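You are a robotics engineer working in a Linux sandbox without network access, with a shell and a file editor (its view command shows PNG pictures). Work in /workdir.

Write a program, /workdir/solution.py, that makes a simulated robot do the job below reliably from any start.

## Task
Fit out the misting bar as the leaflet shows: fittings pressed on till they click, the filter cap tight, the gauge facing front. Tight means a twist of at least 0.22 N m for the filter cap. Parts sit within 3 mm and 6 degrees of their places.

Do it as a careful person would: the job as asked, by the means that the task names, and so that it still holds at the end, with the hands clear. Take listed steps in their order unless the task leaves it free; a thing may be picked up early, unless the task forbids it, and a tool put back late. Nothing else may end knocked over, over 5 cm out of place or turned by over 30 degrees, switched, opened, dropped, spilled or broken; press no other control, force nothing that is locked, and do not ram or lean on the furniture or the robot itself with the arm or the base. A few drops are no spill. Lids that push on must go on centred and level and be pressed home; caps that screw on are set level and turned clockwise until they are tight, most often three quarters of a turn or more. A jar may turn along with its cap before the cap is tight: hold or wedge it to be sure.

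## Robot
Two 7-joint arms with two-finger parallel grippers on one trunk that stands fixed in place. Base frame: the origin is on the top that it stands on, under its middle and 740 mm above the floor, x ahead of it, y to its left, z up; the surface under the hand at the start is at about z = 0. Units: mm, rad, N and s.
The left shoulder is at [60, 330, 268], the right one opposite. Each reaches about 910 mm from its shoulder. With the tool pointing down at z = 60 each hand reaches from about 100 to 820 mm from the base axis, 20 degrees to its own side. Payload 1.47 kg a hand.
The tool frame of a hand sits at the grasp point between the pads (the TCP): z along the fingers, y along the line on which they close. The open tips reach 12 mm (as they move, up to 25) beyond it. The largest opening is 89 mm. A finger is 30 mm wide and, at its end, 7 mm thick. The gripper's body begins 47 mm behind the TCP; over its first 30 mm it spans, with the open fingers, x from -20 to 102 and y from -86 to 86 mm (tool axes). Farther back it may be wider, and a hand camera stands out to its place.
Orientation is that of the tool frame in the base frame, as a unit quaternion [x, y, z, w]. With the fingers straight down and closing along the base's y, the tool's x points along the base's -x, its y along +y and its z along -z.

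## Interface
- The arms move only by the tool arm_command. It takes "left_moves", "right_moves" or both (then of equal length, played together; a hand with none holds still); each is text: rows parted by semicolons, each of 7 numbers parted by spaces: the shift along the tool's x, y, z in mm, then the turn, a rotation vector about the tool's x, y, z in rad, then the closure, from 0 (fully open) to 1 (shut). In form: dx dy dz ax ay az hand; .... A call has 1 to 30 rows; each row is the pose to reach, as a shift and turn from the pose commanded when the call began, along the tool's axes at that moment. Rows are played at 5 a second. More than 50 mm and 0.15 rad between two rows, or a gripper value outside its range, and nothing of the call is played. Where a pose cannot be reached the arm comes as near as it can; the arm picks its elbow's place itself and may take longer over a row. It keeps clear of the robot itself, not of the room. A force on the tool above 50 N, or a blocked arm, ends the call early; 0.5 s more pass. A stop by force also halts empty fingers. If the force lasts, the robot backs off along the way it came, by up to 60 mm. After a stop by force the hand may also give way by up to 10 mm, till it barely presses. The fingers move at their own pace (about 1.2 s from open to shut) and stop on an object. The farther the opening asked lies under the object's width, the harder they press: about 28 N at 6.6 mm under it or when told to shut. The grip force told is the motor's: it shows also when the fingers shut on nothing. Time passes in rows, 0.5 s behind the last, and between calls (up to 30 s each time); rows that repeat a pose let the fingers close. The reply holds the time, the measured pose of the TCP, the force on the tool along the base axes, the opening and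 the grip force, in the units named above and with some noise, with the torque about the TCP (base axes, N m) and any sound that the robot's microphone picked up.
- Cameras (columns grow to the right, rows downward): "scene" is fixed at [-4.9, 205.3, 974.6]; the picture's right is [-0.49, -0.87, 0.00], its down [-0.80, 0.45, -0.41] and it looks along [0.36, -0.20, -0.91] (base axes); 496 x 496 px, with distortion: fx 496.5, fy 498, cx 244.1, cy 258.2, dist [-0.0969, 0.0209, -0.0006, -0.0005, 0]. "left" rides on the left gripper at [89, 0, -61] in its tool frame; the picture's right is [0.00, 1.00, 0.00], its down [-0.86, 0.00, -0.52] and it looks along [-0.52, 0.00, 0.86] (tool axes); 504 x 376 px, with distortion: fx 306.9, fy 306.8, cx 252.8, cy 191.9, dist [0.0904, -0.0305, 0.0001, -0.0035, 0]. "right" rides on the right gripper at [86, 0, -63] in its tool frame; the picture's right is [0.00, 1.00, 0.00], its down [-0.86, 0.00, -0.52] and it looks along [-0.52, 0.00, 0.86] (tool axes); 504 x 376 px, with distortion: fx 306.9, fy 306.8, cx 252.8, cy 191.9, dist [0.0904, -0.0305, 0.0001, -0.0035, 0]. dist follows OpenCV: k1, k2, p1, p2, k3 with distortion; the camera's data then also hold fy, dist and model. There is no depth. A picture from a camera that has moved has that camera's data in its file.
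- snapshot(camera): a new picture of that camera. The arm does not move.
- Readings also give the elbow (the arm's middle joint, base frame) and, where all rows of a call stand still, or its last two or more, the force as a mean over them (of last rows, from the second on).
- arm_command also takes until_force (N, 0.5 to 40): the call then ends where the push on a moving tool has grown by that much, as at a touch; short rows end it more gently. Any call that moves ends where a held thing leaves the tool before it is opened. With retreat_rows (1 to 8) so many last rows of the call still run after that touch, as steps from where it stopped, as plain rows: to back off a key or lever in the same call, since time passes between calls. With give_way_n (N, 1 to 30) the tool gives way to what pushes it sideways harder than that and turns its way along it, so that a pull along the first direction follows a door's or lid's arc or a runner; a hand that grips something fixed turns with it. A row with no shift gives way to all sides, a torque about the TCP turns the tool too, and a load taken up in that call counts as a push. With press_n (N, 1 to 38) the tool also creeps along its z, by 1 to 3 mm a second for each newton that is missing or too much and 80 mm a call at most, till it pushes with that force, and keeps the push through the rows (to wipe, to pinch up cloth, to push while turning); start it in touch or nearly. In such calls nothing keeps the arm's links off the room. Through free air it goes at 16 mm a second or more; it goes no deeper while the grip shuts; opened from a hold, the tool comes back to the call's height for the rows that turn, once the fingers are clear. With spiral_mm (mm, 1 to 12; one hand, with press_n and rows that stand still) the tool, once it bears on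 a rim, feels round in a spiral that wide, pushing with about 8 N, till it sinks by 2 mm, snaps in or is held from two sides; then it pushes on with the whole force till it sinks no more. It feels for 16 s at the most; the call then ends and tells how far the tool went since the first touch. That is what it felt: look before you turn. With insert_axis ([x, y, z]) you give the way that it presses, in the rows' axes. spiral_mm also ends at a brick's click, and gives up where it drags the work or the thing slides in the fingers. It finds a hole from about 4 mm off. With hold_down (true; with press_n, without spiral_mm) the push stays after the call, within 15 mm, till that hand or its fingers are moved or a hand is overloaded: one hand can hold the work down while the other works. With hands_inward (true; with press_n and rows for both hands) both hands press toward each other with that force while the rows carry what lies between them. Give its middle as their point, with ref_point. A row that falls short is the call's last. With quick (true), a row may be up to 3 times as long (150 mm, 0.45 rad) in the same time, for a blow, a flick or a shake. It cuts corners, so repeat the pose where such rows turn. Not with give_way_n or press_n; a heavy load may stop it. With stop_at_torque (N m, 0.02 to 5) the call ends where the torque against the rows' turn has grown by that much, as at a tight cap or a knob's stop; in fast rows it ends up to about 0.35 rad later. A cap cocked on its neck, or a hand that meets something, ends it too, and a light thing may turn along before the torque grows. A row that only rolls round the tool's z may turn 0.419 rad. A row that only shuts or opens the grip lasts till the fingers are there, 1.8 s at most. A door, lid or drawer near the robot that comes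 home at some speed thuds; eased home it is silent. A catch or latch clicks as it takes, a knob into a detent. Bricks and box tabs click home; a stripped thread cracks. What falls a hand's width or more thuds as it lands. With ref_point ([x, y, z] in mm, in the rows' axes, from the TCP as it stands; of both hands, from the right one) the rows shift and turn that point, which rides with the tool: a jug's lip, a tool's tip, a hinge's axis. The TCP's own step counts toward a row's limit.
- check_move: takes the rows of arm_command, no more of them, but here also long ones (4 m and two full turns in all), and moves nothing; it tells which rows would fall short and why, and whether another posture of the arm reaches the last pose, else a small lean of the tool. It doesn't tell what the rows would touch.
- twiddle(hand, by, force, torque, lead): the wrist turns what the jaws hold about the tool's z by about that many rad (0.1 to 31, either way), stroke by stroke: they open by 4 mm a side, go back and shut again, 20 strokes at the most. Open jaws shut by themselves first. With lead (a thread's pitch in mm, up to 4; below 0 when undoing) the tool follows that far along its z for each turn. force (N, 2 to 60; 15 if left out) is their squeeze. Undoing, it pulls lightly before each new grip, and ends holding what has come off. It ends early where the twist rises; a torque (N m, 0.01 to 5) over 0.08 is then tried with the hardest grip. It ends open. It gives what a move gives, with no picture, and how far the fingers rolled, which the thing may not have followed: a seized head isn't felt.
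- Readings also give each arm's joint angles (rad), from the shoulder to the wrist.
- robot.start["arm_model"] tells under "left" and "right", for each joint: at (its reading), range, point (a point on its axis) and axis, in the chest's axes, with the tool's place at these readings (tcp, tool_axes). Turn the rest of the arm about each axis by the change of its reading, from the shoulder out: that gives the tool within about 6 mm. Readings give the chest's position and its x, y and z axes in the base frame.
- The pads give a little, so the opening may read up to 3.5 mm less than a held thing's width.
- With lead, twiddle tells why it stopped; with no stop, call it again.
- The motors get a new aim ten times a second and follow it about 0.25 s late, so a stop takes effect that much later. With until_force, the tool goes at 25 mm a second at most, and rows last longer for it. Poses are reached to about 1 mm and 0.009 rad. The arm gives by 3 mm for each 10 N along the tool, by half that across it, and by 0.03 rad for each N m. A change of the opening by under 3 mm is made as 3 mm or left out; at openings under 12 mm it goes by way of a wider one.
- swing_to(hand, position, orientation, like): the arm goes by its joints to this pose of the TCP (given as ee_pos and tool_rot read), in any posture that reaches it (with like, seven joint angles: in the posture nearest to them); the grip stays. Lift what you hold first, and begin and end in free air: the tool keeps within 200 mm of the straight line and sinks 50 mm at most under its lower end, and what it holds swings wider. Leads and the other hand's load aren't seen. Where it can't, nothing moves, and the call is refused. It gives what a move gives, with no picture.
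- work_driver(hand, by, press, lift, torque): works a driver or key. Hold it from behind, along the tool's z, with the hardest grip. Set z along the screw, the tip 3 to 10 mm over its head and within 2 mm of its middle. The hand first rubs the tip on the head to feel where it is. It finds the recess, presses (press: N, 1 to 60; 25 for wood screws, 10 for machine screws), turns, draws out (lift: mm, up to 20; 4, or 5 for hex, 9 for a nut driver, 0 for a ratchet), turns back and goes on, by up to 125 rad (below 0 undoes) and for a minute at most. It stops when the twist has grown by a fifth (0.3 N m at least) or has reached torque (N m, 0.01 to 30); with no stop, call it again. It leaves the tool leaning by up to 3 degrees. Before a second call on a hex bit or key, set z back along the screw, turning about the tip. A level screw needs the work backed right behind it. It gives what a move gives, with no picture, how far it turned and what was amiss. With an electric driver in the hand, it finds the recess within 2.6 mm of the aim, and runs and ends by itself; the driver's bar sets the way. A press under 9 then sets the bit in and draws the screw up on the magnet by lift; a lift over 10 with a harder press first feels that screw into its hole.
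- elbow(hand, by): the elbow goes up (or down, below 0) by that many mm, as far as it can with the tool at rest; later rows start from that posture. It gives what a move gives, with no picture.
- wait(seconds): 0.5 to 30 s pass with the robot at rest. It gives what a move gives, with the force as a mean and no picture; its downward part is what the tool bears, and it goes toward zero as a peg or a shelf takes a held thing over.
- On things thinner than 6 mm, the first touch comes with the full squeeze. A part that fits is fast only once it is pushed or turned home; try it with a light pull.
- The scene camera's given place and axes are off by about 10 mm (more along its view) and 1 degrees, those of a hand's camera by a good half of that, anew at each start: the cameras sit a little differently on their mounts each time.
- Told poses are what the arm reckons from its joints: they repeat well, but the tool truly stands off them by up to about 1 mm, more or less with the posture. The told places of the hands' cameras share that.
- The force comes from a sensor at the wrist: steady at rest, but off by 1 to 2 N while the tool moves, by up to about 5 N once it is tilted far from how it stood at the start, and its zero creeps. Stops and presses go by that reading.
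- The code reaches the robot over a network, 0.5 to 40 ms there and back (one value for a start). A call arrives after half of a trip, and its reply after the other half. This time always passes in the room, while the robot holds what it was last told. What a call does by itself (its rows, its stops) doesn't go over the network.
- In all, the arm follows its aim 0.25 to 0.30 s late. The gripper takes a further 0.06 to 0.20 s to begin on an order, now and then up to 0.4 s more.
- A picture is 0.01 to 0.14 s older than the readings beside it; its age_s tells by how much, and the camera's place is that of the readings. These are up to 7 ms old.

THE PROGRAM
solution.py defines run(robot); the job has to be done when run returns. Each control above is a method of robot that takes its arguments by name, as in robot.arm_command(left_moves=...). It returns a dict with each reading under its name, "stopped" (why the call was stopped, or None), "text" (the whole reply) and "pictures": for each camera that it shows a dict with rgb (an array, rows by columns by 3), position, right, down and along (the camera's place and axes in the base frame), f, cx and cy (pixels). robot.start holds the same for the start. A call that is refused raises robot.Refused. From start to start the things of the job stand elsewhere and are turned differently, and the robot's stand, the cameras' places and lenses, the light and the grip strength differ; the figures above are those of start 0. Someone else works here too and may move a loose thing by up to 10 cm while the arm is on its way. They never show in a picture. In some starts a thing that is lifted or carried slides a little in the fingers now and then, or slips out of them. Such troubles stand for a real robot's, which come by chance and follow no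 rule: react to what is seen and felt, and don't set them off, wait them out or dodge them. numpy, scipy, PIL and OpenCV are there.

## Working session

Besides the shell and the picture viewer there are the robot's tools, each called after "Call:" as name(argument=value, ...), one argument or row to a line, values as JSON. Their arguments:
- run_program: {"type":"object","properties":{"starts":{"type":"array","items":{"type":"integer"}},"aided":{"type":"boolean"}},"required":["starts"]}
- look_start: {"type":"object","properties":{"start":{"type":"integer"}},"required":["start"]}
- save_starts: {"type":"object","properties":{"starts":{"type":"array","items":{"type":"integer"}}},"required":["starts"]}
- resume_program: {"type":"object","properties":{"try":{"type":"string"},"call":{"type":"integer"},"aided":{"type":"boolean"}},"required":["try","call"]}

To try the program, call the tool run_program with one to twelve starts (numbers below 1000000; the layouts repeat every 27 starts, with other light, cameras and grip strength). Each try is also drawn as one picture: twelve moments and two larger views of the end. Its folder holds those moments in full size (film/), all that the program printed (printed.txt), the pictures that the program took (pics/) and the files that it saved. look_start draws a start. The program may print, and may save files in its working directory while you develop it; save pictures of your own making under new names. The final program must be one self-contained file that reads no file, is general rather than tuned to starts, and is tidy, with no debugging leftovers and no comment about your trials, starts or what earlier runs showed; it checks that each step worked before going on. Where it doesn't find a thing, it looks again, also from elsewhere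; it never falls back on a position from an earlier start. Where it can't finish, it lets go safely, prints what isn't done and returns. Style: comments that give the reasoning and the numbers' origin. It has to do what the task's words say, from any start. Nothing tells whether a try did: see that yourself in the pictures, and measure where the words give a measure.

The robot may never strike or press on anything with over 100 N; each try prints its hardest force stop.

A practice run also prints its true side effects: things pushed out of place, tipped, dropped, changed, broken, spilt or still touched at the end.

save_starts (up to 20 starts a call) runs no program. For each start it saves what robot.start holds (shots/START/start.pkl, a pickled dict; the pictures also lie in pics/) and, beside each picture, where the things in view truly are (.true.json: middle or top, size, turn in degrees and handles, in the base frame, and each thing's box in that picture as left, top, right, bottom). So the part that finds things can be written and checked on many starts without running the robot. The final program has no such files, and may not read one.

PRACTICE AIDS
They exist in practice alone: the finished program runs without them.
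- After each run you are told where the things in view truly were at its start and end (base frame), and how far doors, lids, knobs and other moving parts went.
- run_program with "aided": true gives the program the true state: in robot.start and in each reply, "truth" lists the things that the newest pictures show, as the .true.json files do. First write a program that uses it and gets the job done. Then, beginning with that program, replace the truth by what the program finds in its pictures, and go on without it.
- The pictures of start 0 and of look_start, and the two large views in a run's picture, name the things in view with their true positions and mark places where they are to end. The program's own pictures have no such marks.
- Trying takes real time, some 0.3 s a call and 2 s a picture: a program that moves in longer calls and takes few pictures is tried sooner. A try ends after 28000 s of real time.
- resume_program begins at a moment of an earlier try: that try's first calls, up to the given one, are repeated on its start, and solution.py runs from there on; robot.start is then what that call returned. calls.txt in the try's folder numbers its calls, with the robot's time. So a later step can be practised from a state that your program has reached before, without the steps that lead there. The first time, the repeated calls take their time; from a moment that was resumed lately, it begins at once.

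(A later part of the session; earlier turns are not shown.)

```bash
cd /workdir; cat src/h_job.py
```

```text
# --------------------------------------------------------------------------------------
# The job.
# --------------------------------------------------------------------------------------

# Where a part goes, in the stand's frame: its foot when home; how far above that the foot first
# meets the mouth, is surely inside it, and is let go; the yaws that will do; and the push that
# may be used to get it there. That stays under the 15 N at which a chamfer shoves the stand aside,
# but a nozzle has a lip to pass, which takes up to half of its fit's 45 N.
ANY_YAW = circle(24)
Seat = namedtuple("Seat", "foot mouth inside loose yaws push", defaults=(ANY_YAW, 13))
SPIGOT_HOME, NOZZLE_DEPTH = 37.2, 9.2


def socket(x, y):
    return Seat((x, y, SPIGOT_HOME), RING_TOP - SPIGOT_HOME, 7.0, 2.0)


SEATS = {  # in the leaflet's order
    **{f"{colour} riser": socket(RINGS[colour], ROW) for colour in RISERS},
    **{f"{colour} nozzle": Seat((RINGS[colour], ROW, SPIGOT_HOME + tall - NOZZLE_DEPTH), NOZZLE_DEPTH, 7.5, 1.0, push=22) for colour, tall in RISERS.items()},
    "stopper": socket(RINGS["white"], ROW),
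    "screen": Seat((HOUSING, -ROW, 35), 39, 34, 18),
    "cap": Seat((HOUSING, -ROW, 63), 22, 13, 7),  # it passes over the screen and bears 10 mm above home
    "coupling": Seat((INLET, -ROW, 44), 18, 13.5, 10),
    "tap": Seat((TAP_STEM, -ROW, 47), 10.5, 5.5, 2.0, circle(6)),
    "gauge": socket(GAUGE_SOCKET, -ROW),
}
NEEDS = {**{f"{colour} nozzle": f"{colour} riser" for colour in RISERS}, "cap": "screen"}
AWKWARD = 7.0  # the cost of a plan with a level hand, or with several joints near their limits
SIGHTING_GAP = 20.0  # between a foot and its mouth, so that pictures from the side tell them apart
HARDEST_PUSH = 46.5  # push fits take up to 45 N, and the arm stops itself at 50
PITCH, STROKE = 3.0, -150 * DEG  # the cap's thread; clockwise from above
TIGHT = 0.36  # N m: well over the 0.22 asked for, and under the 0.6 at which the pads slip


class Fitter(Bench):
    """Takes the parts to the stand and makes them fast."""

    def home(self, part, rise=0.0):
        return self.stand.pose @ pose(np.add(SEATS[part.name].foot, rise * UP))

    def seat_goals(self, part):
        """The poses in which a part may be let go on the stand, and their costs. Where the
        fingers can't follow a spigot all the way in, it drops the rest by itself."""
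        seat = SEATS[part.name]
        rise, yaw = grid([0, 4, 7.5] if part.spigot else [0], seat.yaws)
        return raised(self.home(part, seat.loose) @ turn(UP, yaw), rise), 0.25 * rise

    def arrive(self, way):
        """Goes to a perch straight above a way's pose, high enough to pass over the stand."""
        hand, hand.aim = way.hand, way.frame @ way.hold.tool
        joints = hand.chain.perch(way.joints, OVER_STAND - HOVER - min(way.frame[2, 3], (way.frame @ way.hold.tool)[2, 3] - 25))
        if not (self.go(hand, joints) or self.go(hand, way.joints)):
            raise Setback(f"no free way for the {hand.side} hand")
        if hand.part is None:
            hand.grip(way.opening)

    def leave(self):
        self.hand.rise(OVER_STAND + 25 - min(self.hand.pose[2, 3], self.hand.foot_height + 25))

    # ---- Taking and carrying

    def take(self, part, way):
        hand, hold = way.hand, way.hold
        part.pose, hand.taken = way.frame, part
        self.arrive(way)
        for height in (45, 30):
            self.check_surroundings(part.middle, part)
            tool = part.pose @ hold.tool
            if self.space(hand, part).round_hand(tool[None], way.opening)[0] < -1:
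                raise Setback(f"no room to take the {part.name} after all")
            hand.lower(backed(tool, height))
        if hand.feel(tool, 4):
            if hand.pose[2, 3] > tool[2, 3] + 2.5:
                raise Setback(f"the fingers met something on their way to the {part.name}")
            hand.glide(raised(hand.pose, 0.7))
        hand.grip(0)
        # The pads give by up to 3.5 mm, and a nozzle's hexagon may lie flats or corners out.
        if not -4.5 < hand.gap - hold.width < 3:
            raise Setback(f"the fingers did not close on the {part.name} as planned")
        # The pads centre and square the part; only its place along them is as it lay.
        slack = step_of(inverse(hand.pose) @ tool) * [1, 0, 1, 0, 1, 0]
        hand.part, hand.hold, hand.grasp, hand.origin = part, hold, twist(slack) @ inverse(hold.tool), part.pose
        part.pose, part.mounted = None, None
        self.link.sounds.clear()
        hand.glide(backed(hand.pose, 30), 8)
        self.leave()

    def bring_over(self, goals, level, focus=None):
        """Takes what is held over the best of the goals that `goals()` gives, and down till its
        origin is at a level. Returns that goal, the opening to let go with and a last picture."""
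        hand, part = self.hand, self.hand.part
        for _ in range(3):
            # What was planned with 1 mm to spare still holds when the grasp is that much off.
            way, = best_ways(hand, self.space(hand), [hand.hold._replace(tool=inverse(hand.grasp))], *goals(), MARGIN - 2.5)
            if way is None:
                break
            chosen = np.abs(goals()[0] - way.frame).sum((1, 2)).argmin()
            self.arrive(way)
            try:
                self.check_surroundings(way.frame[:3, 3], focus)
                hand.lower(raised(goals()[0][chosen], level - way.frame[2, 3]) @ inverse(hand.grasp))
                view = self.check_surroundings(way.frame[:3, 3], focus)
                return goals()[0][chosen], way.opening, view
            except Moved as trouble:
                self.leave()
                self.catch_up(trouble.things)
                self.park(self.other(hand))
                self.hand = hand
        raise Setback(f"the {part.name} can't be brought to its place as it is held")

    def sight_load(self, own_view):
        """Measures how the held part stands over its seat. The hand's own camera sees it too
        nearly from above for that, so the other hand looks from new sides till the foot's place
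        is sure. Returns False if it can't be made out; it then keeps the grasp it was thought to have."""
        hand, part, others = self.hand, self.hand.part, self.things(self.stand)
        taken, grasp = [own_view], hand.grasp
        usable = list(filter(None, [own_view.of_load(part, self.stand, others)]))
        try:
            while len(taken) < 5 and (view := self.watch(taken)):
                taken.append(view)
                usable += filter(None, [view.of_load(part, self.stand, others)])
                if len(usable) >= 2:
                    found, score = locate_load(usable, part, hand.grasp)
                    grasp = found if score > MATCHED else hand.grasp
                    if len(usable) >= 3 and score > 0.35 and doubt(usable, part.shape, grasp) < 0.3:
                        break
        finally:
            self.park(self.other(hand))
        seen, hand.grasp = grasp is not hand.grasp, grasp
        return seen

    def set_down(self, tool, hardest):
        """Lowers what is held by touch; returns how far the hand stays above the pose given.
        Stopped in a chamfer, it gives way to the side and pushes on, ever harder up to a limit."""
        hand = self.hand
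        free = hand.force
        for force in (7, 7, *range(7, hardest, 3), *[hardest] * 3) if hand.feel(tool, 4, 2) and hardest else ():
            push, above = hand.force - free, hand.pose[2, 3] - tool[2, 3]
            if above < 1 or self.clicked():
                break
            hand.shift(0.25 * push * [1, 1, 0] - min(0.5 * (force - push[2]), 2.5) * UP)
        hand.relax(free)
        return hand.pose[2, 3] - tool[2, 3]

    def let_go(self, opening):
        hand = self.hand
        hand.grip(max(opening, hand.gap + 6))
        part, hand.part = hand.part, None
        if part is not None and part.mounted is None:
            part.pose = hand.pose @ hand.grasp
        hand.glide(raised(hand.pose, 20), 8)
        self.leave()
        if part is not None and self.space(hand).round_hand(hand.pose[None], 0)[0] > 0:
            hand.grip(0)
            if hand.gap > 8:  # it has toppled and wedged itself between the pads
                hand.part, part.pose, part.mounted = part, None, None
                raise Setback(f"the {part.name} has not left the fingers")

    def lay_down(self, frames):
        """Puts what is held down in one of these poses, on the table or in a rack."""
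        hand, part = self.hand, self.hand.part
        racked = part.spigot > 0 and frames[0, 2, 2] > 0.96 and Space(self.things()).ground(frames[0, :3, 3]) == RACK_TOP
        goal, opening, _ = self.bring_over(lambda: (frames, 0.0), frames[0, 2, 3] + 10 + part.spigot * racked)
        if self.set_down(raised(goal, 0 if racked else -25) @ inverse(hand.grasp), 13 * racked) > (8 if racked else 33):
            self.leave()
            raise Setback(f"the {part.name} can't be put down there")
        self.let_go(opening)
        self.find(part)

    def insert(self, part):
        """Lowers what is held into its seat as far as it goes without force, and lets go."""
        hand, seat = self.hand, SEATS[part.name]
        mouth = seat.foot[2] + seat.mouth
        for attempt in range(5):
            goal, opening, view = self.bring_over(lambda: self.seat_goals(part), mouth + SIGHTING_GAP, self.stand)
            seen = self.sight_load(view)
            tool = goal @ inverse(hand.grasp)
            if not seen:  # another side is tried before it goes by touch alone
                hand.mishaps.append(hand.aim)
            # A part that has slid far in the fingers needs a new plan and a new look.
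            as_planned = angle(tool[:3, 2], hand.pose[:3, 2]) < 8 * DEG and self.space(hand).round_hand(tool[None], hand.gap)[0] > MARGIN - 3
            if as_planned and (seen or attempt > 0):
                hand.lower(raised(tool, mouth + 5 - goal[2, 3]))
                short = self.set_down(tool, seat.push)
                if short < 1.5 or goal[2, 3] + short < seat.foot[2] + seat.inside or self.clicked():
                    part.mounted = inverse(self.stand.pose) @ raised(goal, short)
                    self.restack()
                    if part.name == "cap":
                        self.start_thread(part, opening)
                    return self.let_go(opening)
                hand.mishaps.append(hand.aim)
            self.leave()
        raise Setback(f"the {part.name} does not find its seat")

    def start_thread(self, cap, opening):
        """Up to a quarter turn under a light push, so that the cap has caught before it is let go."""
        hand = self.hand
        free, = free_turns(hand, self.space(hand, cap), hand.pose[None], hand.joints[None], np.array([opening]), cap.middle, -90 * DEG)
        hand.shift(-2.5 * UP)
        hand.swivel(-free, cap.middle, stop_at_torque=0.25)

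    def lay_out(self, part, limit):
        """A plan to lay a part out anew, so that it can then be mounted for less than the limit:
        the way to take it and the poses to put it in. None if there is no such plan."""
        plans = []
        for rest in resting_poses(self, part):
            way = best_move(self, part, part.pose, rest @ part.twins)
            then = way and best_move(self, part, rest, *self.seat_goals(part))
            if then and max(way.cost, then.cost) < limit:
                plans.append((way.cost + then.cost, way, rest @ part.twins))
            if len(plans) == 4:
                break
        if not plans and np.isinf(limit):  # then it is just fetched out into the open as it lies
            for place in free_places(self, part, part.middle):
                frames = put_at(place + 6 * UP, part, turn(UP, circle(12)) @ part.pose)
                way = best_move(self, part, part.pose, (frames[:, None] @ part.twins).reshape(-1, 4, 4))
                plans += [(way.cost, way, (frames[:, None] @ part.twins).reshape(-1, 4, 4))] if way else []
        return min(plans, key=lambda plan: plan[0])[1:] if plans else None

    def mount(self, part):
        """Brings a part to its seat. If it lies badly, it is first laid out anew, or else a
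        neighbour that is in the way."""
        moved = []
        for _ in range(5):
            way = best_move(self, part, part.pose, *self.seat_goals(part))
            if way is None or (way.cost > AWKWARD and part not in moved):
                near = [p for p in self.parts if p.pose is not None and p.mounted is None and length(p.middle - part.middle) < 110]
                near = [part] if way else sorted(set(near) - set(moved) | {part}, key=lambda p: length(p.middle - part.middle))
                plans = ((p, self.lay_out(p, way.cost - 1.5 if way else np.inf)) for p in near)
                mover, plan = next(((p, plan) for p, plan in plans if plan), (None, None))
                if plan:
                    self.take(mover, plan[0])
                    self.lay_down(plan[1])
                    moved.append(mover)
                    continue
            if way:
                self.take(part, way)
                return self.insert(part)
            break
        raise Setback(f"the {part.name} can't be got hold of")

    # ---- Making fast

    def come_over(self, part, way):
        """Goes over a mounted part and sights the stand from there; returns the tool's goal."""
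        self.arrive(way)
        before = self.stand.pose
        self.check_surroundings(part.middle, self.stand)
        return self.stand.pose @ inverse(before) @ way.frame @ way.hold.tool

    def touch_top(self, part):
        """Sets shut fingertips on a mounted part, and so finds out how high it stands. Returns
        their pose on it when it is home, or None if it is not in its seat after all."""
        seat = SEATS[part.name]
        way = self.best_way_on(part, pressing_holds(part), self.home(part) @ turn(UP, ANY_YAW))
        hand = way.hand
        tool = self.come_over(part, way)
        hand.lower(raised(tool, min(seat.mouth, 22) + 8))
        self.free = hand.force
        touched, above = hand.feel(raised(tool, -7), 3, 2), hand.pose[2, 3] - tool[2, 3]
        touched &= above > -4.2  # the tap's bare stem ends 5.5 mm under its grip's top
        part.mounted[2, 3] = seat.foot[2] + above
        self.restack()
        if touched and above < seat.inside + 3:
            return tool
        # It has gone, or it stands on the rim and is to be taken from there.
        part.whereabouts, part.pose, part.mounted = part.middle, part.pose if touched else None, None

    def in_seat(self, part):
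        found = self.touch_top(part) is not None
        self.leave()
        return found

    def best_way_on(self, part, holds, frames):
        ways = [cheapest(best_ways(hand, self.space(hand, part), holds, frames, 0.4 * (hand is not self.hand))) for hand in self.hands]
        if not any(ways):
            raise Setback(f"no hand gets at the {part.name} on the stand")
        return cheapest(ways)

    def press(self, part):
        """Pushes a part home with the fingertips, in steps of about 5 N, till it clicks. The
        arm drifts sideways as it pushes, so each step also steers back onto the axis."""
        tool, hand = self.touch_top(part), self.hand
        if tool is None:
            raise Setback(f"the {part.name} is not in its seat")
        limit, lowest = (8, 1.2) if part.name == "screen" else (HARDEST_PUSH, -4)  # the screen only slides in
        start, given = hand.pose[:3, 3], np.zeros(3)
        for _ in range(30):
            push, height = hand.force - self.free, hand.pose[2, 3] - tool[2, 3]
            if self.clicked() or push[2] > limit or height < lowest:
                break
            step = (start - hand.pose[:3, 3] + 0.35 * push) * [1, 1, 0] - UP * min(3.5, (limit + 1.5 - push[2]) * 0.45)
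            given += step
            if hand.shift(step):
                given[:] = 0  # a stop takes the push back by itself
                break
        # Without a click, it must at least stand firm at its height when home.
        done = height < 1.8 if part.name == "screen" else self.clicked() or (push[2] > limit and -3 < height < 0.3)
        hand.shift(10 * UP - given, 5)
        self.leave()
        if not done:
            raise Setback(f"the {part.name} did not click")

    def clicked(self):
        return any("snap" in sound or "click" in sound for sound in self.link.sounds)

    def grip_to_turn(self, part, holds, frames, by):
        """Takes hold of a mounted part in the way that allows most of a turn; returns that way
        and how far it allows."""
        options = []
        for hand in self.hands:
            space = self.space(hand, part)
            which, where, tools, opening, cost = clear_ways(space, holds, frames, 0.0)
            joints, strain = hand.chain.postures(tools, space, HOVER)
            cost += 0.3 * strain + 0.3 * (hand is not self.hand) + hand.distrust(tools)
            narrow = np.array([hold.narrow for hold in holds])[which]
            free = free_turns(hand, space, tools, joints, narrow, part.middle, by)
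            options += [(Way(cost[k] + 3 * (abs(by) - free[k]), hand, holds[which[k]], frames[where[k]], joints[k], narrow[k]), free[k])
                        for k in np.flatnonzero(np.isfinite(cost) & (free > min(abs(by) - 0.01, 20 * DEG)))]
        if not options:
            raise Setback(f"no hand gets at the {part.name} to turn it")
        way, free = min(options, key=lambda option: option[0].cost)
        tool = self.come_over(part, way)
        way.hand.lower(raised(tool, 25))
        way.hand.lower(tool, 4)
        way.hand.grip(0)
        if abs(way.hand.gap - way.hold.width) > 4:
            raise Setback(f"the fingers did not close on the {part.name}")
        return way, np.sign(by) * free

    def screw_on(self, cap):
        """Turns the cap down stroke by stroke till the twist rises, then degree by degree."""
        hold = Hold(pose(UP * (7 + tip_reach(48.4))) @ FINGERS_DOWN, 48.4, 57, 57, 0)
        _, stroke = self.grip_to_turn(cap, [hold], cap.pose @ cap.twins, STROKE)
        hand = self.hand
        start, lowest = hand.pose, (self.home(cap, -1) @ hold.tool)[2, 3]
        slack, twist_now, turned = hand.torque, 0.0, 0.0
        hand.shift(-2.5 * UP)  # a light push lets the thread take
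        while twist_now < TIGHT and turned < 5.5 * 2 * np.pi:
            sink = min(-stroke / (2 * np.pi) * PITCH, max(hand.pose[2, 3] - lowest, 0))
            if hand.roll(-stroke, sink, stop_at_torque=0.25):
                # A stop springs back a little, so the twist is read at rest.
                for _ in range(14):
                    hand.play([[0, 0, 0, 0, 0, 1 * DEG]] * 3)
                    twist_now = max(twist_now, hand.torque - slack)
                    if twist_now > TIGHT:
                        break
            turned += angle(start[:3, 0], hand.pose[:3, 0])
            if twist_now > 0.27:  # tight enough, even if a weak grip slips before TIGHT
                break
            hand.grip(hold.narrow)
            hand.roll(-angle(start[:3, 0], hand.pose[:3, 0]), pace=0.4)
            hand.glide(pose((*start[:2, 3], hand.pose[2, 3]), start[:3, :3]))
            slack = hand.torque
            hand.grip(0)
        self.let_go(hold.narrow)
        if not self.in_seat(cap) or cap.mounted[2, 3] > SEATS["cap"].foot[2] + 2.5 or twist_now < 0.27:
            raise Setback(f"the cap is not tight and down: {twist_now:.2f} N m")

    def read_dial(self, gauge):
        """Fits the gauge's yaw in its socket, with the side that shows the needle as its face."""
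        across = gauge.pose[:3, 1]
        views = self.look_with_either(carry(gauge.pose, DIAL[:3, 3]), 190, 2, dislike=lambda sights: 8 * np.maximum(0.6 - np.abs(sights @ across), 0))
        others = self.things(gauge)
        frames = [fit(views, gauge.shape, gauge.pose @ turn(UP, by * DEG), np.array([1, 1, 2, 0.01, 0.01, 0.3]), others) for by in (0, -25, 25)]
        frame = max(frames, key=lambda frame: agreement(views, gauge.shape, frame, others)[0])
        votes = []
        for view in views:
            sign = 1 if (view.eye - frame[:3, 3]) @ frame[:3, 1] < 0 else -1
            face = frame @ turn(UP, np.pi * (sign < 0)) @ DIAL @ pose(10 * UP)
            if unit(view.eye - face[:3, 3]) @ face[:3, 2] > 0.33:
                # The needle is at least 19 % darker than the dial; the plain back varies by 2 %.
                votes.append(sign * (needle_contrast(view, face) - 0.07))
        if not votes or agreement(views, gauge.shape, frame, others)[0] < 0.24:
            raise Setback("the gauge's dial can't be made out")
        yaw = heading(inverse(self.stand.pose)[:3, :3] @ frame[:3, 0] * np.sign(sum(votes)))
        gauge.mounted = pose(gauge.mounted[:3, 3]) @ turn(UP, yaw)
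        self.restack()
        return yaw

    def face_front(self, gauge):
        """Turns the gauge, still loose in its socket. Pictures give its yaw only to 8 degrees,
        but flat pads on its two faces square it exactly. So the hand's yaw is taken for the
        gauge's, and the last look only shows that the face is in front and not the back."""
        holds = [Hold(pose(DIAL[:3, 3]) @ turn(Y, lean * DEG) @ pose(UP * (5 + tip_reach(20))) @ FINGERS_DOWN, 20, 32, 32, 0) for lean in (0, -20, 20, -35, 35)]
        squared = False
        for _ in range(6):
            yaw = self.read_dial(gauge)
            if squared and abs(yaw) < 20 * DEG:
                return
            way, free = self.grip_to_turn(gauge, holds, gauge.pose @ gauge.twins, -yaw)
            hand = way.hand

            def held_yaw(near):
                held = inverse(self.stand.pose) @ hand.pose @ inverse(way.hold.tool)
                return near + (heading(held[:3, 0]) - near + np.pi / 2) % np.pi - np.pi / 2

            yaw = held_yaw(yaw)
            by = np.clip(-yaw, -abs(free) - 2 * DEG, abs(free) + 2 * DEG)
            hand.swivel(by, gauge.middle, stop_at_torque=0.2)
            yaw = held_yaw(yaw + by)
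            squared = abs(yaw) < 1.5 * DEG
            gauge.mounted = pose(gauge.mounted[:3, 3]) @ turn(UP, yaw)
            self.restack()
            self.let_go(way.opening)
        raise Setback("the gauge does not turn to the front")

    # ---- Setbacks

    def ways_back(self):
        """Where what is held may be put: upright where it stood, or else on a free place with the
        hand leaning as when it took it, which is sure to keep the fingers off the table."""
        hand, part = self.hand, self.hand.part
        if hand.origin[2, 2] > 0.96 and hand.origin[2, 3] < RACK_TOP:
            yield hand.origin @ part.twins
        for place in free_places(self, part, hand.origin[:3, 3]):
            yield put_at(place + 10 * UP, part, turn(UP, ANY_YAW) @ hand.origin @ hand.hold.tool @ hand.grasp)

    def free_hand(self):
        """Gets the hand empty and clear."""
        hand = self.hand
        if hand.part is None and hand.opening == 0 and hand.gap > 3:
            hand.grip(hand.gap + 8)
        hand.shift(10 * UP)
        self.leave()
        for frames in self.ways_back() if hand.part else ():
            try:
                return self.lay_down(frames)
            except Setback:
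                if hand.part is None:
                    return
        if hand.part:
            place = next(free_places(self, hand.part, hand.pose[:3, 3]), hand.origin[:3, 3])
            hand.play(hand.rows_to(pose((place - carry(hand.pose @ hand.grasp, hand.part.shape.middle)) * [1, 1, 0]) @ hand.pose, 30))
            hand.feel(raised(hand.pose, -hand.foot_height - 10), 3, 12)
            self.let_go(hand.hold.narrow)

    def recover(self, part, trouble):
        """Frees the hand and finds out where the things now are that were being handled."""
        hand, moved = self.hand, getattr(trouble, "things", [])
        hand.mishaps += [] if moved else [hand.aim]
        self.free_hand()
        self.catch_up(moved)
        if hand.taken in self.parts and hand.taken is not part and hand.taken.mounted is None:
            self.catch_up([hand.taken])
        hand.taken, seat = None, SEATS[part.name]
        place = part.whereabouts if part.pose is None else part.middle
        from_seat = np.inf if place is None else length((place - self.home(part)[:3, 3])[:2])
        if isinstance(trouble, (Slipped, Lost)) and part.pose is None and from_seat < 50:  # it may have dropped into its seat
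            part.mounted = pose(np.add(seat.foot, seat.loose * UP))
            self.restack()
        if part.mounted is not None:
            self.in_seat(part)
        elif part.pose is not None and part not in moved and from_seat > 3:
            self.find(part)

    def make_fast(self, part):
        """Takes a part from whatever state it is in to its finished one, as a piece of the stand."""
        if part.pose is None:
            self.find(part)
        if part.mounted is None:
            self.mount(part)
        if part.name == "gauge":
            self.face_front(part)
        if part.name == "cap":
            self.screw_on(part)
        else:
            self.press(part)
        part.mounted[2, 3] = SEATS[part.name].foot[2]
        self.stand.reshape(self.stand.shape.joined(part.shape, part.mounted))
        self.parts.remove(part)

    def fit_out(self, part):
        """Does a part's step, taking it up again after each setback; returns whether it is done."""
        self.link.sounds.clear()
        self.steady.clear()
        for hand in self.hands:
            hand.mishaps.clear()
        trouble, searches = None, 0
        for _ in range(10):
            try:
                if trouble:
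                    self.recover(part, trouble)
                self.make_fast(part)
                return True
            except (Setback, self.robot.Refused) as setback:
                trouble = setback
                print(f"{part.name}: {trouble}")
                searches += isinstance(trouble, Lost)
                if searches == 3:
                    break
        self.free_hand()
        return False

    def work(self, undone):
        """Does the job, and strikes each part off the list once it is fast."""
        for part in self.parts:
            part.holds = holds_on(part)
        self.survey()
        parts = {part.name: part for part in self.parts}
        for name in SEATS:
            if NEEDS.get(name) not in undone and self.fit_out(parts[name]):
                undone.remove(name)
        for hand in self.hands:
            self.park(hand)


def run(robot):
    undone = list(SEATS)
    try:
        Fitter(robot).work(undone)
    except (Setback, robot.Refused) as trouble:
        print(f"Stopped: {trouble}")
    print("Not done: " + ", ".join(undone) if undone else "The misting bar is fitted out.")
```

```bash
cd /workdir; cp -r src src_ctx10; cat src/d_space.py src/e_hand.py
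```

```text
# --------------------------------------------------------------------------------------
# Keeping clear. A light thing is pushed away without any force stop, so every pose and
# path is checked against a model of the hand and of everything that was seen.
# --------------------------------------------------------------------------------------

WIDEST = 88.8
PAD_HALF, PAD_LENGTH = 15.0, 37.0


def tip_reach(gap):
    """How far the fingertips stand beyond the TCP: they swing on an arc (found by touch)."""
    return np.interp(gap, [0, 20, 40, 60, WIDEST], [25.2, 26.1, 25.2, 22.1, 13.1])


def fingertip(gap):
    """The middle of the inner edge of the fingertip on the tool's +y side."""
    gap = np.asarray(gap, float)
    return np.stack([0 * gap, gap / 2, tip_reach(gap)], -1)


# A finger's pad, its backing, its link and its knuckle, as (low, high) from that edge.
FINGER_BOXES = np.array([((-15.5, 0, -PAD_LENGTH), (15.5, 6.5, 0)), ((-8.5, 0, -41), (8.5, 13, -7)),
                         ((-15, 1, -53), (15, 32, -39)), ((-16, 1, -92), (16, 51, -51))])


def finger_corners(gap):
    """The corners of both fingers' boxes in the tool frame: (..., box, corner, 3)."""
    one = np.array([box_corners(*box) for box in FINGER_BOXES]) + fingertip(gap)[..., None, None, :]
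    return np.concatenate([one, one * [1, -1, 1]], -3)


# Palm, body, the block at its back, camera, camera stalk and wrist, each 3 mm over size.
BODY_BOXES = np.array([((-25, -55, -78), (34, 55, -42)), ((-40, -55, -153), (40, 55, -72)),
                       ((-61, -18, -121), (-30, 18, -75)), ((69, -16, -100), (113, 16, -59)),
                       ((33, -16, -128), (92, 16, -88)), ((-42, -53, -200), (42, 53, -150))], float)
BODY_CORNERS = np.vstack([box_corners(*box) for box in BODY_BOXES])
HAND_BALLS = np.array(rod((0, 0, -150), (0, 0, -90), 64) + rod((0, -62, -45), (0, 62, -45), 36) + rod((0, -35, 0), (0, 35, 0), 28)
                      + rod((50, 0, -105), (92, 0, -80), 30))  # the same more roughly, for the other arm
HAND_BOX = np.array([(-61, -96, -200), (113, 96, 27)], float)


def hand_corners(gap):
    return np.concatenate([finger_corners(gap), BODY_CORNERS.reshape(-1, 8, 3)])


WRIST = (0, 0, -247)  # where the last two joints' axes pass each other, in the tool frame

# The arms' own columns with the berth that the robot keeps round them (probed with check_move:
# it bulges above the foot), and the mast between them: its foot, the plate on that, and its rod.
COLUMNS = np.array([(60., 330, 0), (60, -330, 0)])
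COLUMN_BALLS = np.array([(0, 0, 0, 65), (0, 0, 62, 86), *rod(125 * UP, 290 * UP, 73)])
ROBOT_BALLS = np.vstack([*moved_balls(pose(COLUMNS), COLUMN_BALLS), rod((0, 0, 0), (0, 0, 45), 50), rod((0, 13, 95), (63, 13, 95), 15),
                         rod((0, -13, 95), (63, -13, 95), 15), rod((0, 0, 100), (-150, 0, 700), 30)])
NO_BALLS = np.zeros((0, 4))
HOVER = 70.0  # the way down to a thing that is planned for


def backed(tools, height):
    """The tool's pose that far up on its way to or from a thing. The way is straight up, but
    beside a column's foot it first slants outward, along the pads, to get round the bulge."""
    away = (tools[..., :3, 3] - COLUMNS[(tools[..., 1, 3] < 0).astype(int)]) * [1, 1, 0]
    slant = 0.45 * min(height, 30) * ((length(away) < 140) & (tools[..., 2, 3] < 45))
    across = tools[..., :3, 1]
    away = unit(away) - across * dot(unit(away), across)[..., None]
    return pose(away * slant[..., None]) @ raised(tools, height)


def room_between(sets, others):
    """The room between each set of balls (sets, balls, 4) and some other balls."""
    room = np.full(len(sets), np.inf)
    for k in range(sets.shape[1] if len(others) else 0):
        centres = sets[:, k, :3]
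        square = dot(centres, centres)[:, None] - 2 * centres @ others[:, :3].T + dot(others[:, :3], others[:, :3])
        room = np.minimum(room, (np.sqrt(np.abs(square)) - others[:, 3]).min(-1) - sets[:, k, 3])
    return room


class Space:
    """The obstacles of the moment, in the base frame. The other arm gets 20 mm of padding,
    without which the robot refuses to pass it."""

    def __init__(self, things, balls=ROBOT_BALLS, floor=0.0, arm=NO_BALLS):
        things = [t for t in things if t.pose is not None]
        self.things, self.fixed, self.floor, self.arm = things, balls, floor, arm
        self.balls = np.vstack([balls, arm + [0, 0, 0, 20]] + [moved_balls(t.pose, t.shape.balls) for t in things])
        self.slabs = [(inverse(t.pose @ frame), low, high) for t in things for frame, low, high in t.shape.slabs]

    def kinds(self):
        """The floor, the things and the robot, each as a space of its own."""
        return Space([], NO_BALLS, self.floor), Space(self.things, NO_BALLS, -np.inf), Space([], self.fixed, -np.inf, self.arm)

    def from_flats(self, points):
        """Distance from points to the table and the slabs."""
        room = points[..., 2] - self.floor
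        for into, low, high in self.slabs:
            room = np.minimum(room, box_distance(carry(into, points), low, high))
        return room

    def ground(self, points):
        """The height of the table, board, rack or plate under each point. Their outermost
        3 mm don't count, or a part that lies against one would seem to lie on it."""
        height = np.zeros(points.shape[:-1])
        for into, low, high in self.slabs:
            if into[2, 2] > 0.99 and high[2] <= RACK_TOP:
                flat = carry(into, points)[..., :2]
                height = np.maximum(height, high[2] * ((flat > low[:2] + 3) & (flat < high[:2] - 3)).all(-1))
        return height

    def from_balls(self, balls):
        return room_between(balls, self.balls)

    def round_balls(self, balls):
        """The room left round each set of balls."""
        return np.minimum((self.from_flats(balls[..., :3]) - balls[..., 3]).min(-1), self.from_balls(balls))

    def round_points(self, points):
        return self.round_balls(np.insert(points, 3, 0, axis=1)[:, None])

    def covered(self, points):
        """Whether some obstacle stands on the table right under each point."""
        return self.from_balls(np.insert(points * [1, 1, 0] + 8 * UP, 3, 0, axis=1)[:, None]) < -1

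    def under_hand(self, tools, gap):
        """The room between the hand, at each tool pose, and the table and the slabs."""
        fingers = finger_corners(np.broadcast_to(gap, len(tools))).reshape(len(tools), 64, 3)
        return np.minimum(*(self.from_flats(carry(tools, corners)).min(-1) for corners in (fingers, BODY_CORNERS)))

    def beside_hand(self, tools, gap, enough=30.0):
        """The room between the hand and the obstacles' balls, counted up to `enough`."""
        room, places = np.full(len(tools), float(enough)), tools[:, :3, 3]
        extent = places.min(0, initial=np.inf), places.max(0, initial=-np.inf)
        balls = self.balls[box_distance(self.balls[:, :3], *extent) - self.balls[:, 3] < 215 + enough]  # the hand's length
        points = carry(inverse(tools), balls[:, :3])
        tool, ball = np.nonzero(box_distance(points, *HAND_BOX) - balls[:, 3] < enough)
        points = points[tool, ball]
        points[:, 1] = np.abs(points[:, 1])
        from_tip = points - fingertip(np.broadcast_to(gap, len(tools))[tool])
        gaps = [box_distance(points, *box) for box in BODY_BOXES] + [box_distance(from_tip, *box) for box in FINGER_BOXES]
        np.minimum.at(room, tool, np.min(gaps, 0) - balls[ball, 3])
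        return room

    def round_hand(self, tools, gap):
        return np.minimum(self.under_hand(tools, gap), self.beside_hand(tools, gap))


SWIVELS = [0, -0.5, 0.5, -1, 1]  # the third joint's angles that are tried


class Chain:
    """An arm's kinematics, from the joint axes that the robot tells at the start."""

    def __init__(self, model, chest):
        self.at = np.array(model["at"])
        self.low, self.high = np.array(model["range"]).T
        self.points = carry(chest, model["point"] + [model["tcp"]])
        self.axes = unit(np.array(model["axis"]) @ chest[:3, :3].T)
        self.tool = chest[:3, :3] @ Rotation.from_matrix(np.transpose(model["tool_axes"])).as_matrix()
        self.shoulder = self.points[0]
        self.crosses = np.array([np.cross(np.eye(3), axis) for axis in self.axes])

    def forward(self, joints):
        """Tool poses, and the points and axes of the joints, for a stack of postures."""
        change = (joints - self.at)[..., None, None]
        turns = np.eye(3) + np.sin(change) * self.crosses + (1 - np.cos(change)) * (self.crosses @ self.crosses)
        axes, place = np.eye(3), np.tile(self.shoulder, (len(joints), 1))
        places, lines = [], []
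        for j in range(7):
            axes = axes @ turns[:, j]
            places.append(place)
            lines.append(axes @ self.axes[j])
            place = place + axes @ (self.points[j + 1] - self.points[j])
        return pose(place, axes @ self.tool), np.stack(places, 1), np.stack(lines, 1)

    def solve(self, tools, joints):
        """Damped Newton steps to the tool poses. The third joint keeps the elbow's swivel."""
        joints, error = joints.copy(), np.ones(len(joints))
        live = np.arange(len(joints))
        for _ in range(30):
            reached, places, lines = self.forward(joints[live])
            swing = Rotation.from_matrix(tools[live, :3, :3] @ np.swapaxes(reached[:, :3, :3], 1, 2)).as_rotvec()
            miss = np.hstack([(tools[live, :3, 3] - reached[:, :3, 3]) / 300, swing])  # 300 mm count as 1 rad
            error[live] = np.abs(miss).max(1)
            rates = np.concatenate([np.cross(lines, reached[:, None, :3, 3] - places) / 300, lines], 2)
            rates[:, 2] = 0
            step = (rates @ np.linalg.solve(np.swapaxes(rates, 1, 2) @ rates + 1e-3 * np.eye(6), miss[..., None]))[..., 0]
            joints[live] += step / np.maximum(1, 2 * np.abs(step).max(1, keepdims=True))
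            live = live[error[live] > 3e-4]
            if not len(live):
                break
        joints[:, ::2] = (joints[:, ::2] + np.pi) % (2 * np.pi) - np.pi
        return joints, error < 2e-3

    def strain(self, joints):
        """How awkward postures are: near a limit, folded, stretched or with a straight wrist.
        The wrist never bends backward, as the robot won't swing a load through that change."""
        spare, wrist = np.minimum(joints - self.low, self.high - joints), joints[:, 5]
        cost = (0.6 * np.abs(joints[:, 2]) + 5 * np.maximum(0.45 - spare, 0).sum(1)
                + 5 * np.maximum(0.6 - wrist, 0) + 3 * np.maximum(np.abs(joints[:, 3] - 1.85) - 0.85, 0))
        return np.where((spare.min(1) < 0.08) | (wrist < 0.3) | (joints[:, 3] < 0.65), np.inf, cost)

    def link_balls(self, joints):
        """Balls round the elbow, the forearm and the wrist."""
        tools, places, _ = self.forward(joints)
        elbow, wrist, flange = places[:, 3], places[:, 5], places[:, 6]
        centres = [elbow + (wrist - elbow) * share for share in np.linspace(0, 1, 6)]
        centres += [flange, carry(tools, (0, 0, -200)), carry(tools, (0, 0, -250))]
        radii = np.broadcast_to([[75.], [70], [65], [65], [65], [65], [48], [48], [58]], (len(joints), 9, 1))
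        return np.concatenate([np.stack(centres, 1), radii], 2)

    def upper_balls(self, joints):
        """Balls round the shoulder's housing, which stands out to the inner side, and round the
        upper arm, which rises from there."""
        _, places, lines = self.forward(joints)
        housing = self.shoulder + 78 * lines[:, 1] * self.axes[0, 2]
        knee = housing + 0.3 * (places[:, 2] - self.shoulder)
        centres = np.concatenate([np.linspace(housing, knee, 3, endpoint=False), np.linspace(knee, places[:, 2], 6)])
        return np.insert(np.swapaxes(centres, 0, 1), 3, 58, axis=2)

    def room(self, joints, space):
        """The room round the links. The upper arm has only the other arm to fear."""
        upper = room_between(self.upper_balls(joints), space.arm)
        return np.where(upper < 0, upper, space.round_balls(self.link_balls(joints)))

    def arm_balls(self, joints):
        """The whole arm as the other one has to avoid it."""
        return np.vstack([self.upper_balls(joints[None])[0], self.link_balls(joints[None])[0], moved_balls(self.tool_at(joints), HAND_BALLS)])

    def postures(self, tools, space, rise=0.0):
        """For each tool pose the easiest posture, at the top of a rise from it, and its strain."""
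        count = len(SWIVELS)
        index, swivels = grid(np.arange(len(tools)), SWIVELS)
        joints = np.zeros((len(index), 7))
        joints[:, 2], joints[:, 3], joints[:, 5] = swivels, 1.9, 1.3
        joints[:, 0] = self.axes[0, 2] * heading(carry(tools, WRIST)[index] - self.shoulder) - 0.6 * joints[:, 2]
        joints[:, 6] = step_of(inverse(self.forward(joints)[0]) @ tools[index])[:, 5] * self.roll_sense()
        cost = np.zeros(len(index))
        for height in sorted({0.0, rise}):
            live = np.flatnonzero(np.isfinite(cost))
            if not len(live):
                break
            solved, reached = self.solve(backed(tools[index[live]], height), joints[live])
            jumped = np.abs(solved - joints[live]).max(1) > 1.2
            joints[live] = solved
            cost[live] = np.where(reached & ~(jumped & (height > 0)), np.maximum(cost[live], self.strain(solved)), np.inf)
            live = np.flatnonzero(np.isfinite(cost))
            room = self.room(joints[live], space)
            cost[live] += np.where(room > 3, np.maximum(25 - room, 0) / 30, np.inf)
        best = cost.reshape(-1, count).argmin(1) + np.arange(len(tools)) * count
        return joints[best], cost[best]

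    def perch(self, joints, height):
        """The posture that a straight rise from the one given leads to, as far as it is easy."""
        tool = self.forward(joints[None])[0]
        for rise in np.linspace(0, height, 2 + int(max(height, 0) / 30))[1:] if height > 0 else ():
            solved, reached = self.solve(raised(tool, rise), joints[None])
            if not reached[0] or self.strain(solved)[0] > self.strain(joints[None])[0] + 1:
                break
            joints = solved[0]
        return joints

    def tool_at(self, joints):
        return self.forward(joints[None])[0][0]

    def roll_sense(self):
        return np.sign(self.axes[6] @ self.tool[:, 2])


# --------------------------------------------------------------------------------------
# Moving a hand.
# --------------------------------------------------------------------------------------


BERTH = 20.0  # the room that is kept on the way through free air
LOOKING_DOWN = leaning_tools(circle(12), np.array([0, 17, 34]) * DEG, circle(6))
LOOKING_ACROSS = leaning_tools(circle(18), np.array([25, 37, 50]) * DEG, circle(12))


def told_camera(picture):
    axes = np.column_stack([picture["right"], picture["down"], picture["along"]])
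    return pose(picture["position"], Rotation.from_matrix(axes).as_matrix())


class Hand:
    """One arm with its gripper and camera. `link.reply` holds the newest readings."""

    def __init__(self, side, link):
        self.side, self.link, self.robot = side, link, link.robot
        start = link.reply
        chest = pose(start["chest position"], np.transpose(start["chest axes"]))
        self.chain = Chain(link.robot.start["arm_model"][side], chest)
        self.outward = np.sign(self.chain.shoulder[1])
        self.commanded, self.opening = self.pose, WIDEST  # what was last asked for
        self.trail = []  # the postures that it has swung from since it left its rest
        self.part, self.grasp = None, None  # what it holds, and that part's pose in the tool frame
        self.taken, self.hold, self.origin = None, None, None  # what it last went for, how, and from where
        self.aim, self.mishaps = self.pose, []  # the pose it last made for, and those that failed
        self.mount = inverse(self.pose) @ told_camera(start["pictures"][side])
        self.correction = pose()  # from the camera's told place to its true one
        self.calibrated, self.casts = False, []

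    def reading(self, name):
        return np.array(self.link.reply[f"{self.side}_{name}"], float)

    @property
    def pose(self):
        return pose(self.reading("ee_pos"), Rotation.from_quat(self.reading("tool_rot")).as_matrix())

    @property
    def joints(self):
        return self.reading("joint angles")

    @property
    def gap(self):
        return float(self.reading("finger_gap"))

    @property
    def force(self):
        return self.reading("contact_force")

    @property
    def torque(self):
        """About the vertical."""
        return self.reading("wrist_torque")[2]

    @property
    def foot_height(self):
        """The height of the lowest point of what it holds."""
        return np.inf if self.part is None else carry(self.pose @ self.grasp, self.part.shape.corners)[:, 2].min()

    def order(self, control, **arguments):
        """Calls a control and returns why it stopped, unless what was held has gone."""
        stopped = self.link.call(control, **arguments)["stopped"]
        if self.part is not None and self.opening == 0 and self.gap < min(self.hold.width - 5, 8):
            part, self.part = self.part, None
            part.whereabouts = self.pose[:3, 3]
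            raise Slipped(f"the {part.name} slipped out")
        return stopped

    def play(self, steps, **options):
        """Plays rows of shifts and turns along the tool's axes; returns why they stopped."""
        closure = np.clip(1 - self.opening / WIDEST, 0, 1)
        rows = ";".join(" ".join(f"{v:.4f}" for v in (*step, closure)) for step in steps)
        stopped = self.order("arm_command", **{f"{self.side}_moves": rows}, **options)
        self.commanded = self.pose if stopped or "ref_point" in options else self.commanded @ twist(steps[-1])
        return stopped

    def rows_to(self, target, stride):
        """Rows count from the commanded pose. Where the hand has not followed that as closely
        as it does in free air, they are reckoned from where it is."""
        lag = step_of(inverse(self.commanded) @ self.pose)
        step = step_of(inverse(self.commanded if length(lag[:3]) < 1.5 and length(lag[3:]) < 0.015 else self.pose) @ target)
        count = int(np.clip(np.ceil(max(length(step[:3]) / stride, length(step[3:]) / 0.12)), 1, 30))
        return np.outer(np.arange(1, count + 1) / count, step)

    def glide(self, target, stride=40.0):
        """A straight move through free air."""
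        stopped = self.play(self.rows_to(target, stride))
        if stopped or length(self.pose[:3, 3] - target[:3, 3]) > 5:
            raise Setback(f"the {self.side} hand did not get there: {stopped or 'out of reach'}")

    def feel(self, target, force, stride=3.0):
        """A slow straight move that ends at a touch; returns whether there was one."""
        return bool(self.play(self.rows_to(target, stride), until_force=force))

    def shift(self, by, rows=1, **options):
        """A step along the base axes from the commanded pose, for use under load."""
        step = np.r_[self.pose[:3, :3].T @ by, 0, 0, 0]
        return self.play(np.outer(np.arange(1, rows + 1) / rows, step), **options)

    def roll(self, by, sink=0.0, pace=0.12, **options):
        """Turns the hand about its own axis, by `pace` rad a row, while it advances along it."""
        rows = int(abs(by) / pace) + 1
        return self.play(np.outer(np.arange(1, rows + 1) / rows, [0, 0, sink, 0, 0, by]), **options)

    def swivel(self, by, pivot, **options):
        """Turns the hand about the vertical through a pivot."""
        rows = int(abs(by) / 0.12) + 1
        return self.play(np.outer(np.arange(1, rows + 1) / rows, np.r_[0, 0, 0, by * self.pose[2, :3]]),
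                         ref_point=carry(inverse(self.pose), pivot).tolist(), **options)

    def grip(self, opening):
        if abs(opening - self.opening) > 0.5:
            self.opening = opening
            self.play(np.zeros((1, 6)))

    def lower(self, target, force=6.0):
        """A straight move toward things, slow enough to stop at one that was not seen."""
        if self.feel(target, force, 25.0) or length(self.pose[:3, 3] - target[:3, 3]) > 5:
            raise Setback(f"something is in the {self.side} hand's way")

    def rise(self, height):
        """Straight up by that much, or as far as the arm goes with ease. The way up from a
        thing, which was planned for, is gone in any case."""
        easy = self.chain.tool_at(self.chain.perch(self.joints, height))[2, 3] - self.chain.tool_at(self.joints)[2, 3]
        height = max(easy, min(height, HOVER - 20))
        if height > 5 and self.play(self.rows_to(raised(self.pose, height), 40)):
            raise Setback(f"the {self.side} hand was stopped on its way up")

    def relax(self, free):
        """Takes back the arm's push, given the force that it read in free air. The figures
        are the arm's give in mm per N, sideways and downward."""
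        push = self.force - free
        if length(push) > 3:
            self.shift(push * [0.3, 0.3, 0.6])

    def room(self, tools, space):
        """The room round the hand and what it holds."""
        room = space.round_hand(tools, self.gap)
        return room if self.part is None else np.minimum(room, space.round_balls(moved_balls(tools @ self.grasp, self.part.shape.balls)))

    def clear_swings(self, way, space):
        """Whether there is room for swinging through these postures."""
        stretches = zip([self.joints, *way], way)
        joints = np.vstack([np.linspace(start, stop, 3 + int(np.abs(stop - start).max() / 0.1)) for start, stop in stretches])
        tools = self.chain.forward(joints)[0]
        # The two ends are what they are, but with the distance from them the room has to grow.
        growth = 0.1 * length(tools[:, None, :3, 3] - tools[[0, -1], :3, 3]) - 4
        rooms = (np.minimum(self.room(tools, kind), self.chain.room(joints, kind)) for kind in space.kinds())
        return all(np.all(room >= np.minimum(BERTH, (room[[0, -1]] + growth).min(1))) for room in rooms)

    def legs(self, start, stop):
        """The stops that a swing needs, since the robot keeps within 200 mm of the straight
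        line and sinks 50 mm at most."""
        places = self.chain.forward(np.linspace(start, stop, 21))[0][:, :3, 3]
        line = places[-1] - places[0]
        share = np.clip((places - places[0]) @ line / max(line @ line, 1e-6), 0, 1)
        if length(places - places[0] - np.outer(share, line)).max() < 160 and places[:, 2].min() > places[[0, -1], 2].min() - 35:
            return [stop]
        return self.legs(start, (start + stop) / 2) + self.legs((start + stop) / 2, stop)

    def tucked(self, joints):
        """A high, elbow-up posture, fingers down, that faces the same way as the one given."""
        wrist = self.chain.forward(joints[None])[1][0, 5] - self.chain.shoulder
        return np.array([self.chain.axes[0, 2] * heading(wrist), -0.5, 0, 1.95, 0, np.pi - 1.45, joints[6]])

    def ways_round(self, goal, space):
        """Postures to go by: none, then ever higher ones, then chance ones near those."""
        first, last = self.tucked(self.joints), self.tucked(goal)
        between = (first + last) / 2
        yield from [[], [(2 * between + self.joints + goal) / 4], [between], [first], [last], [first, last]]
        for _ in range(60):
            vias = [first, last] + RANDOM.uniform(0, 0.6, (2, 1)) * [self.joints - first, goal - last] + RANDOM.normal(0, 0.25, (2, 7))
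            tools = self.chain.forward(vias)[0]
            if np.isfinite(self.chain.strain(vias)).all() and tools[:, 2, 3].min() > 200 and self.room(tools, space).min() > BERTH:
                yield list(vias)

    def travel(self, goal, space):
        """Swings to a posture; returns whether there was a way that the robot accepts."""
        refusals = 0
        for way in self.ways_round(goal, space):
            if refusals < 5 and self.clear_swings([*way, goal], space):
                try:
                    for stretch in zip([self.joints, *way], [*way, goal]):
                        for joints in self.legs(*stretch):
                            self.swing(joints)
                    return True
                except self.robot.Refused:
                    refusals += 1
        return False

    def swing(self, joints):
        if np.abs(joints - self.joints).max() < 0.01:
            return
        tool, start = self.chain.tool_at(joints), self.joints
        try:
            stopped = self.order("swing_to", hand=self.side, position=tool[:3, 3].tolist(), like=joints.tolist(),
                                 orientation=Rotation.from_matrix(tool[:3, :3]).as_quat().tolist())
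            self.commanded = self.pose if stopped else tool
        except self.robot.Refused:
            if self.part is None:
                raise
            stopped = self.steer(joints)
        self.trail.append(start)
        if stopped:
            raise Setback(f"the {self.side} hand's swing was stopped: {stopped}")

    def steer(self, joints):
        """With a load the robot refuses some swings that are clear. Plain rows then take the
        tool along the same path, in batches that turn it by well under half a turn."""
        tools = self.chain.forward(np.linspace(self.joints, joints, 200))[0]
        steps = step_of(inverse(tools[:-1]) @ tools[1:])
        progress = np.cumsum(np.maximum(length(steps[:, :3]) / 30, length(steps[:, 3:]) / 0.09))
        tools = tools[[*np.flatnonzero(np.diff(progress // 1)) + 1, -1]]
        for first in range(0, len(tools), 15):
            batch = tools[first:first + 15]
            stopped = self.play(step_of(inverse(self.commanded) @ batch))
            if stopped or length(self.pose[:3, 3] - batch[-1, :3, 3]) > 10:
                return stopped or "out of reach"

    def step_back(self, space):
        """Undoes the last swing; returns whether that could be done."""
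        if not self.trail or not self.clear_swings(self.trail[-1:], space):
            return False
        self.swing(self.trail[-1])
        del self.trail[-2:]
        return True

    def viewpoints(self, tools, target, distances, space, dislike):
        """The best postures, with the tool in one of these orientations, from which the camera
        sees a point; `dislike` rates lines of sight."""
        # The target is put 9 degrees off the picture's middle, on the side away from the fingers.
        sights = (tools @ self.mount)[:, :3, :3] @ unit([0, -0.16, 1])
        which, distance = grid(range(len(tools)), distances)
        tools, cost = tools[which], dislike(sights)[which] + distance / 100
        tools[:, :3, 3] = target - sights[which] * distance[:, None] - tools[:, :3, :3] @ self.mount[:3, 3]
        good = np.flatnonzero(np.isfinite(cost))
        good = good[self.room(tools[good], space) >= BERTH]
        joints, strain = self.chain.postures(tools[good], space)
        cost = cost[good] + strain + 0.25 * np.abs(joints - self.joints).max(1)
        return [joints[k] for k in np.argsort(cost)[:5] if np.isfinite(cost[k])]

    def as_obstacle(self, joints):
        """Balls round the arm in a posture and round what it holds."""
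        load = moved_balls(self.chain.tool_at(joints) @ self.grasp, self.part.shape.balls) if self.part else NO_BALLS
        return np.vstack([self.chain.arm_balls(joints), load])

    def rest_posture(self):
        """Curled up and turned to the back, which leaves the other arm most room."""
        return np.array([self.chain.axes[0, 2] * self.outward * 155 * DEG, -0.1, 0, 1.85, 0, 2.1, self.joints[6]])

    def distrust(self, tools):
        """A cost for poses like those in which things went wrong before."""
        cost = np.zeros(len(tools))
        for failed in self.mishaps:
            change = step_of(inverse(failed) @ tools)
            cost += 4 * np.exp(-(length(change[:, :3]) / 50) ** 2 - (length(change[:, 3:]) / (25 * DEG)) ** 2)
        return cost


class Link:
    """Passes calls to the robot and keeps the newest readings and sounds."""

    def __init__(self, robot):
        self.robot, self.reply, self.sounds = robot, robot.start, []

    def call(self, name, **arguments):
        self.reply = getattr(self.robot, name)(**arguments)
        if self.reply.get("heard"):
            self.sounds.append(str(self.reply["heard"]))
        return self.reply
```

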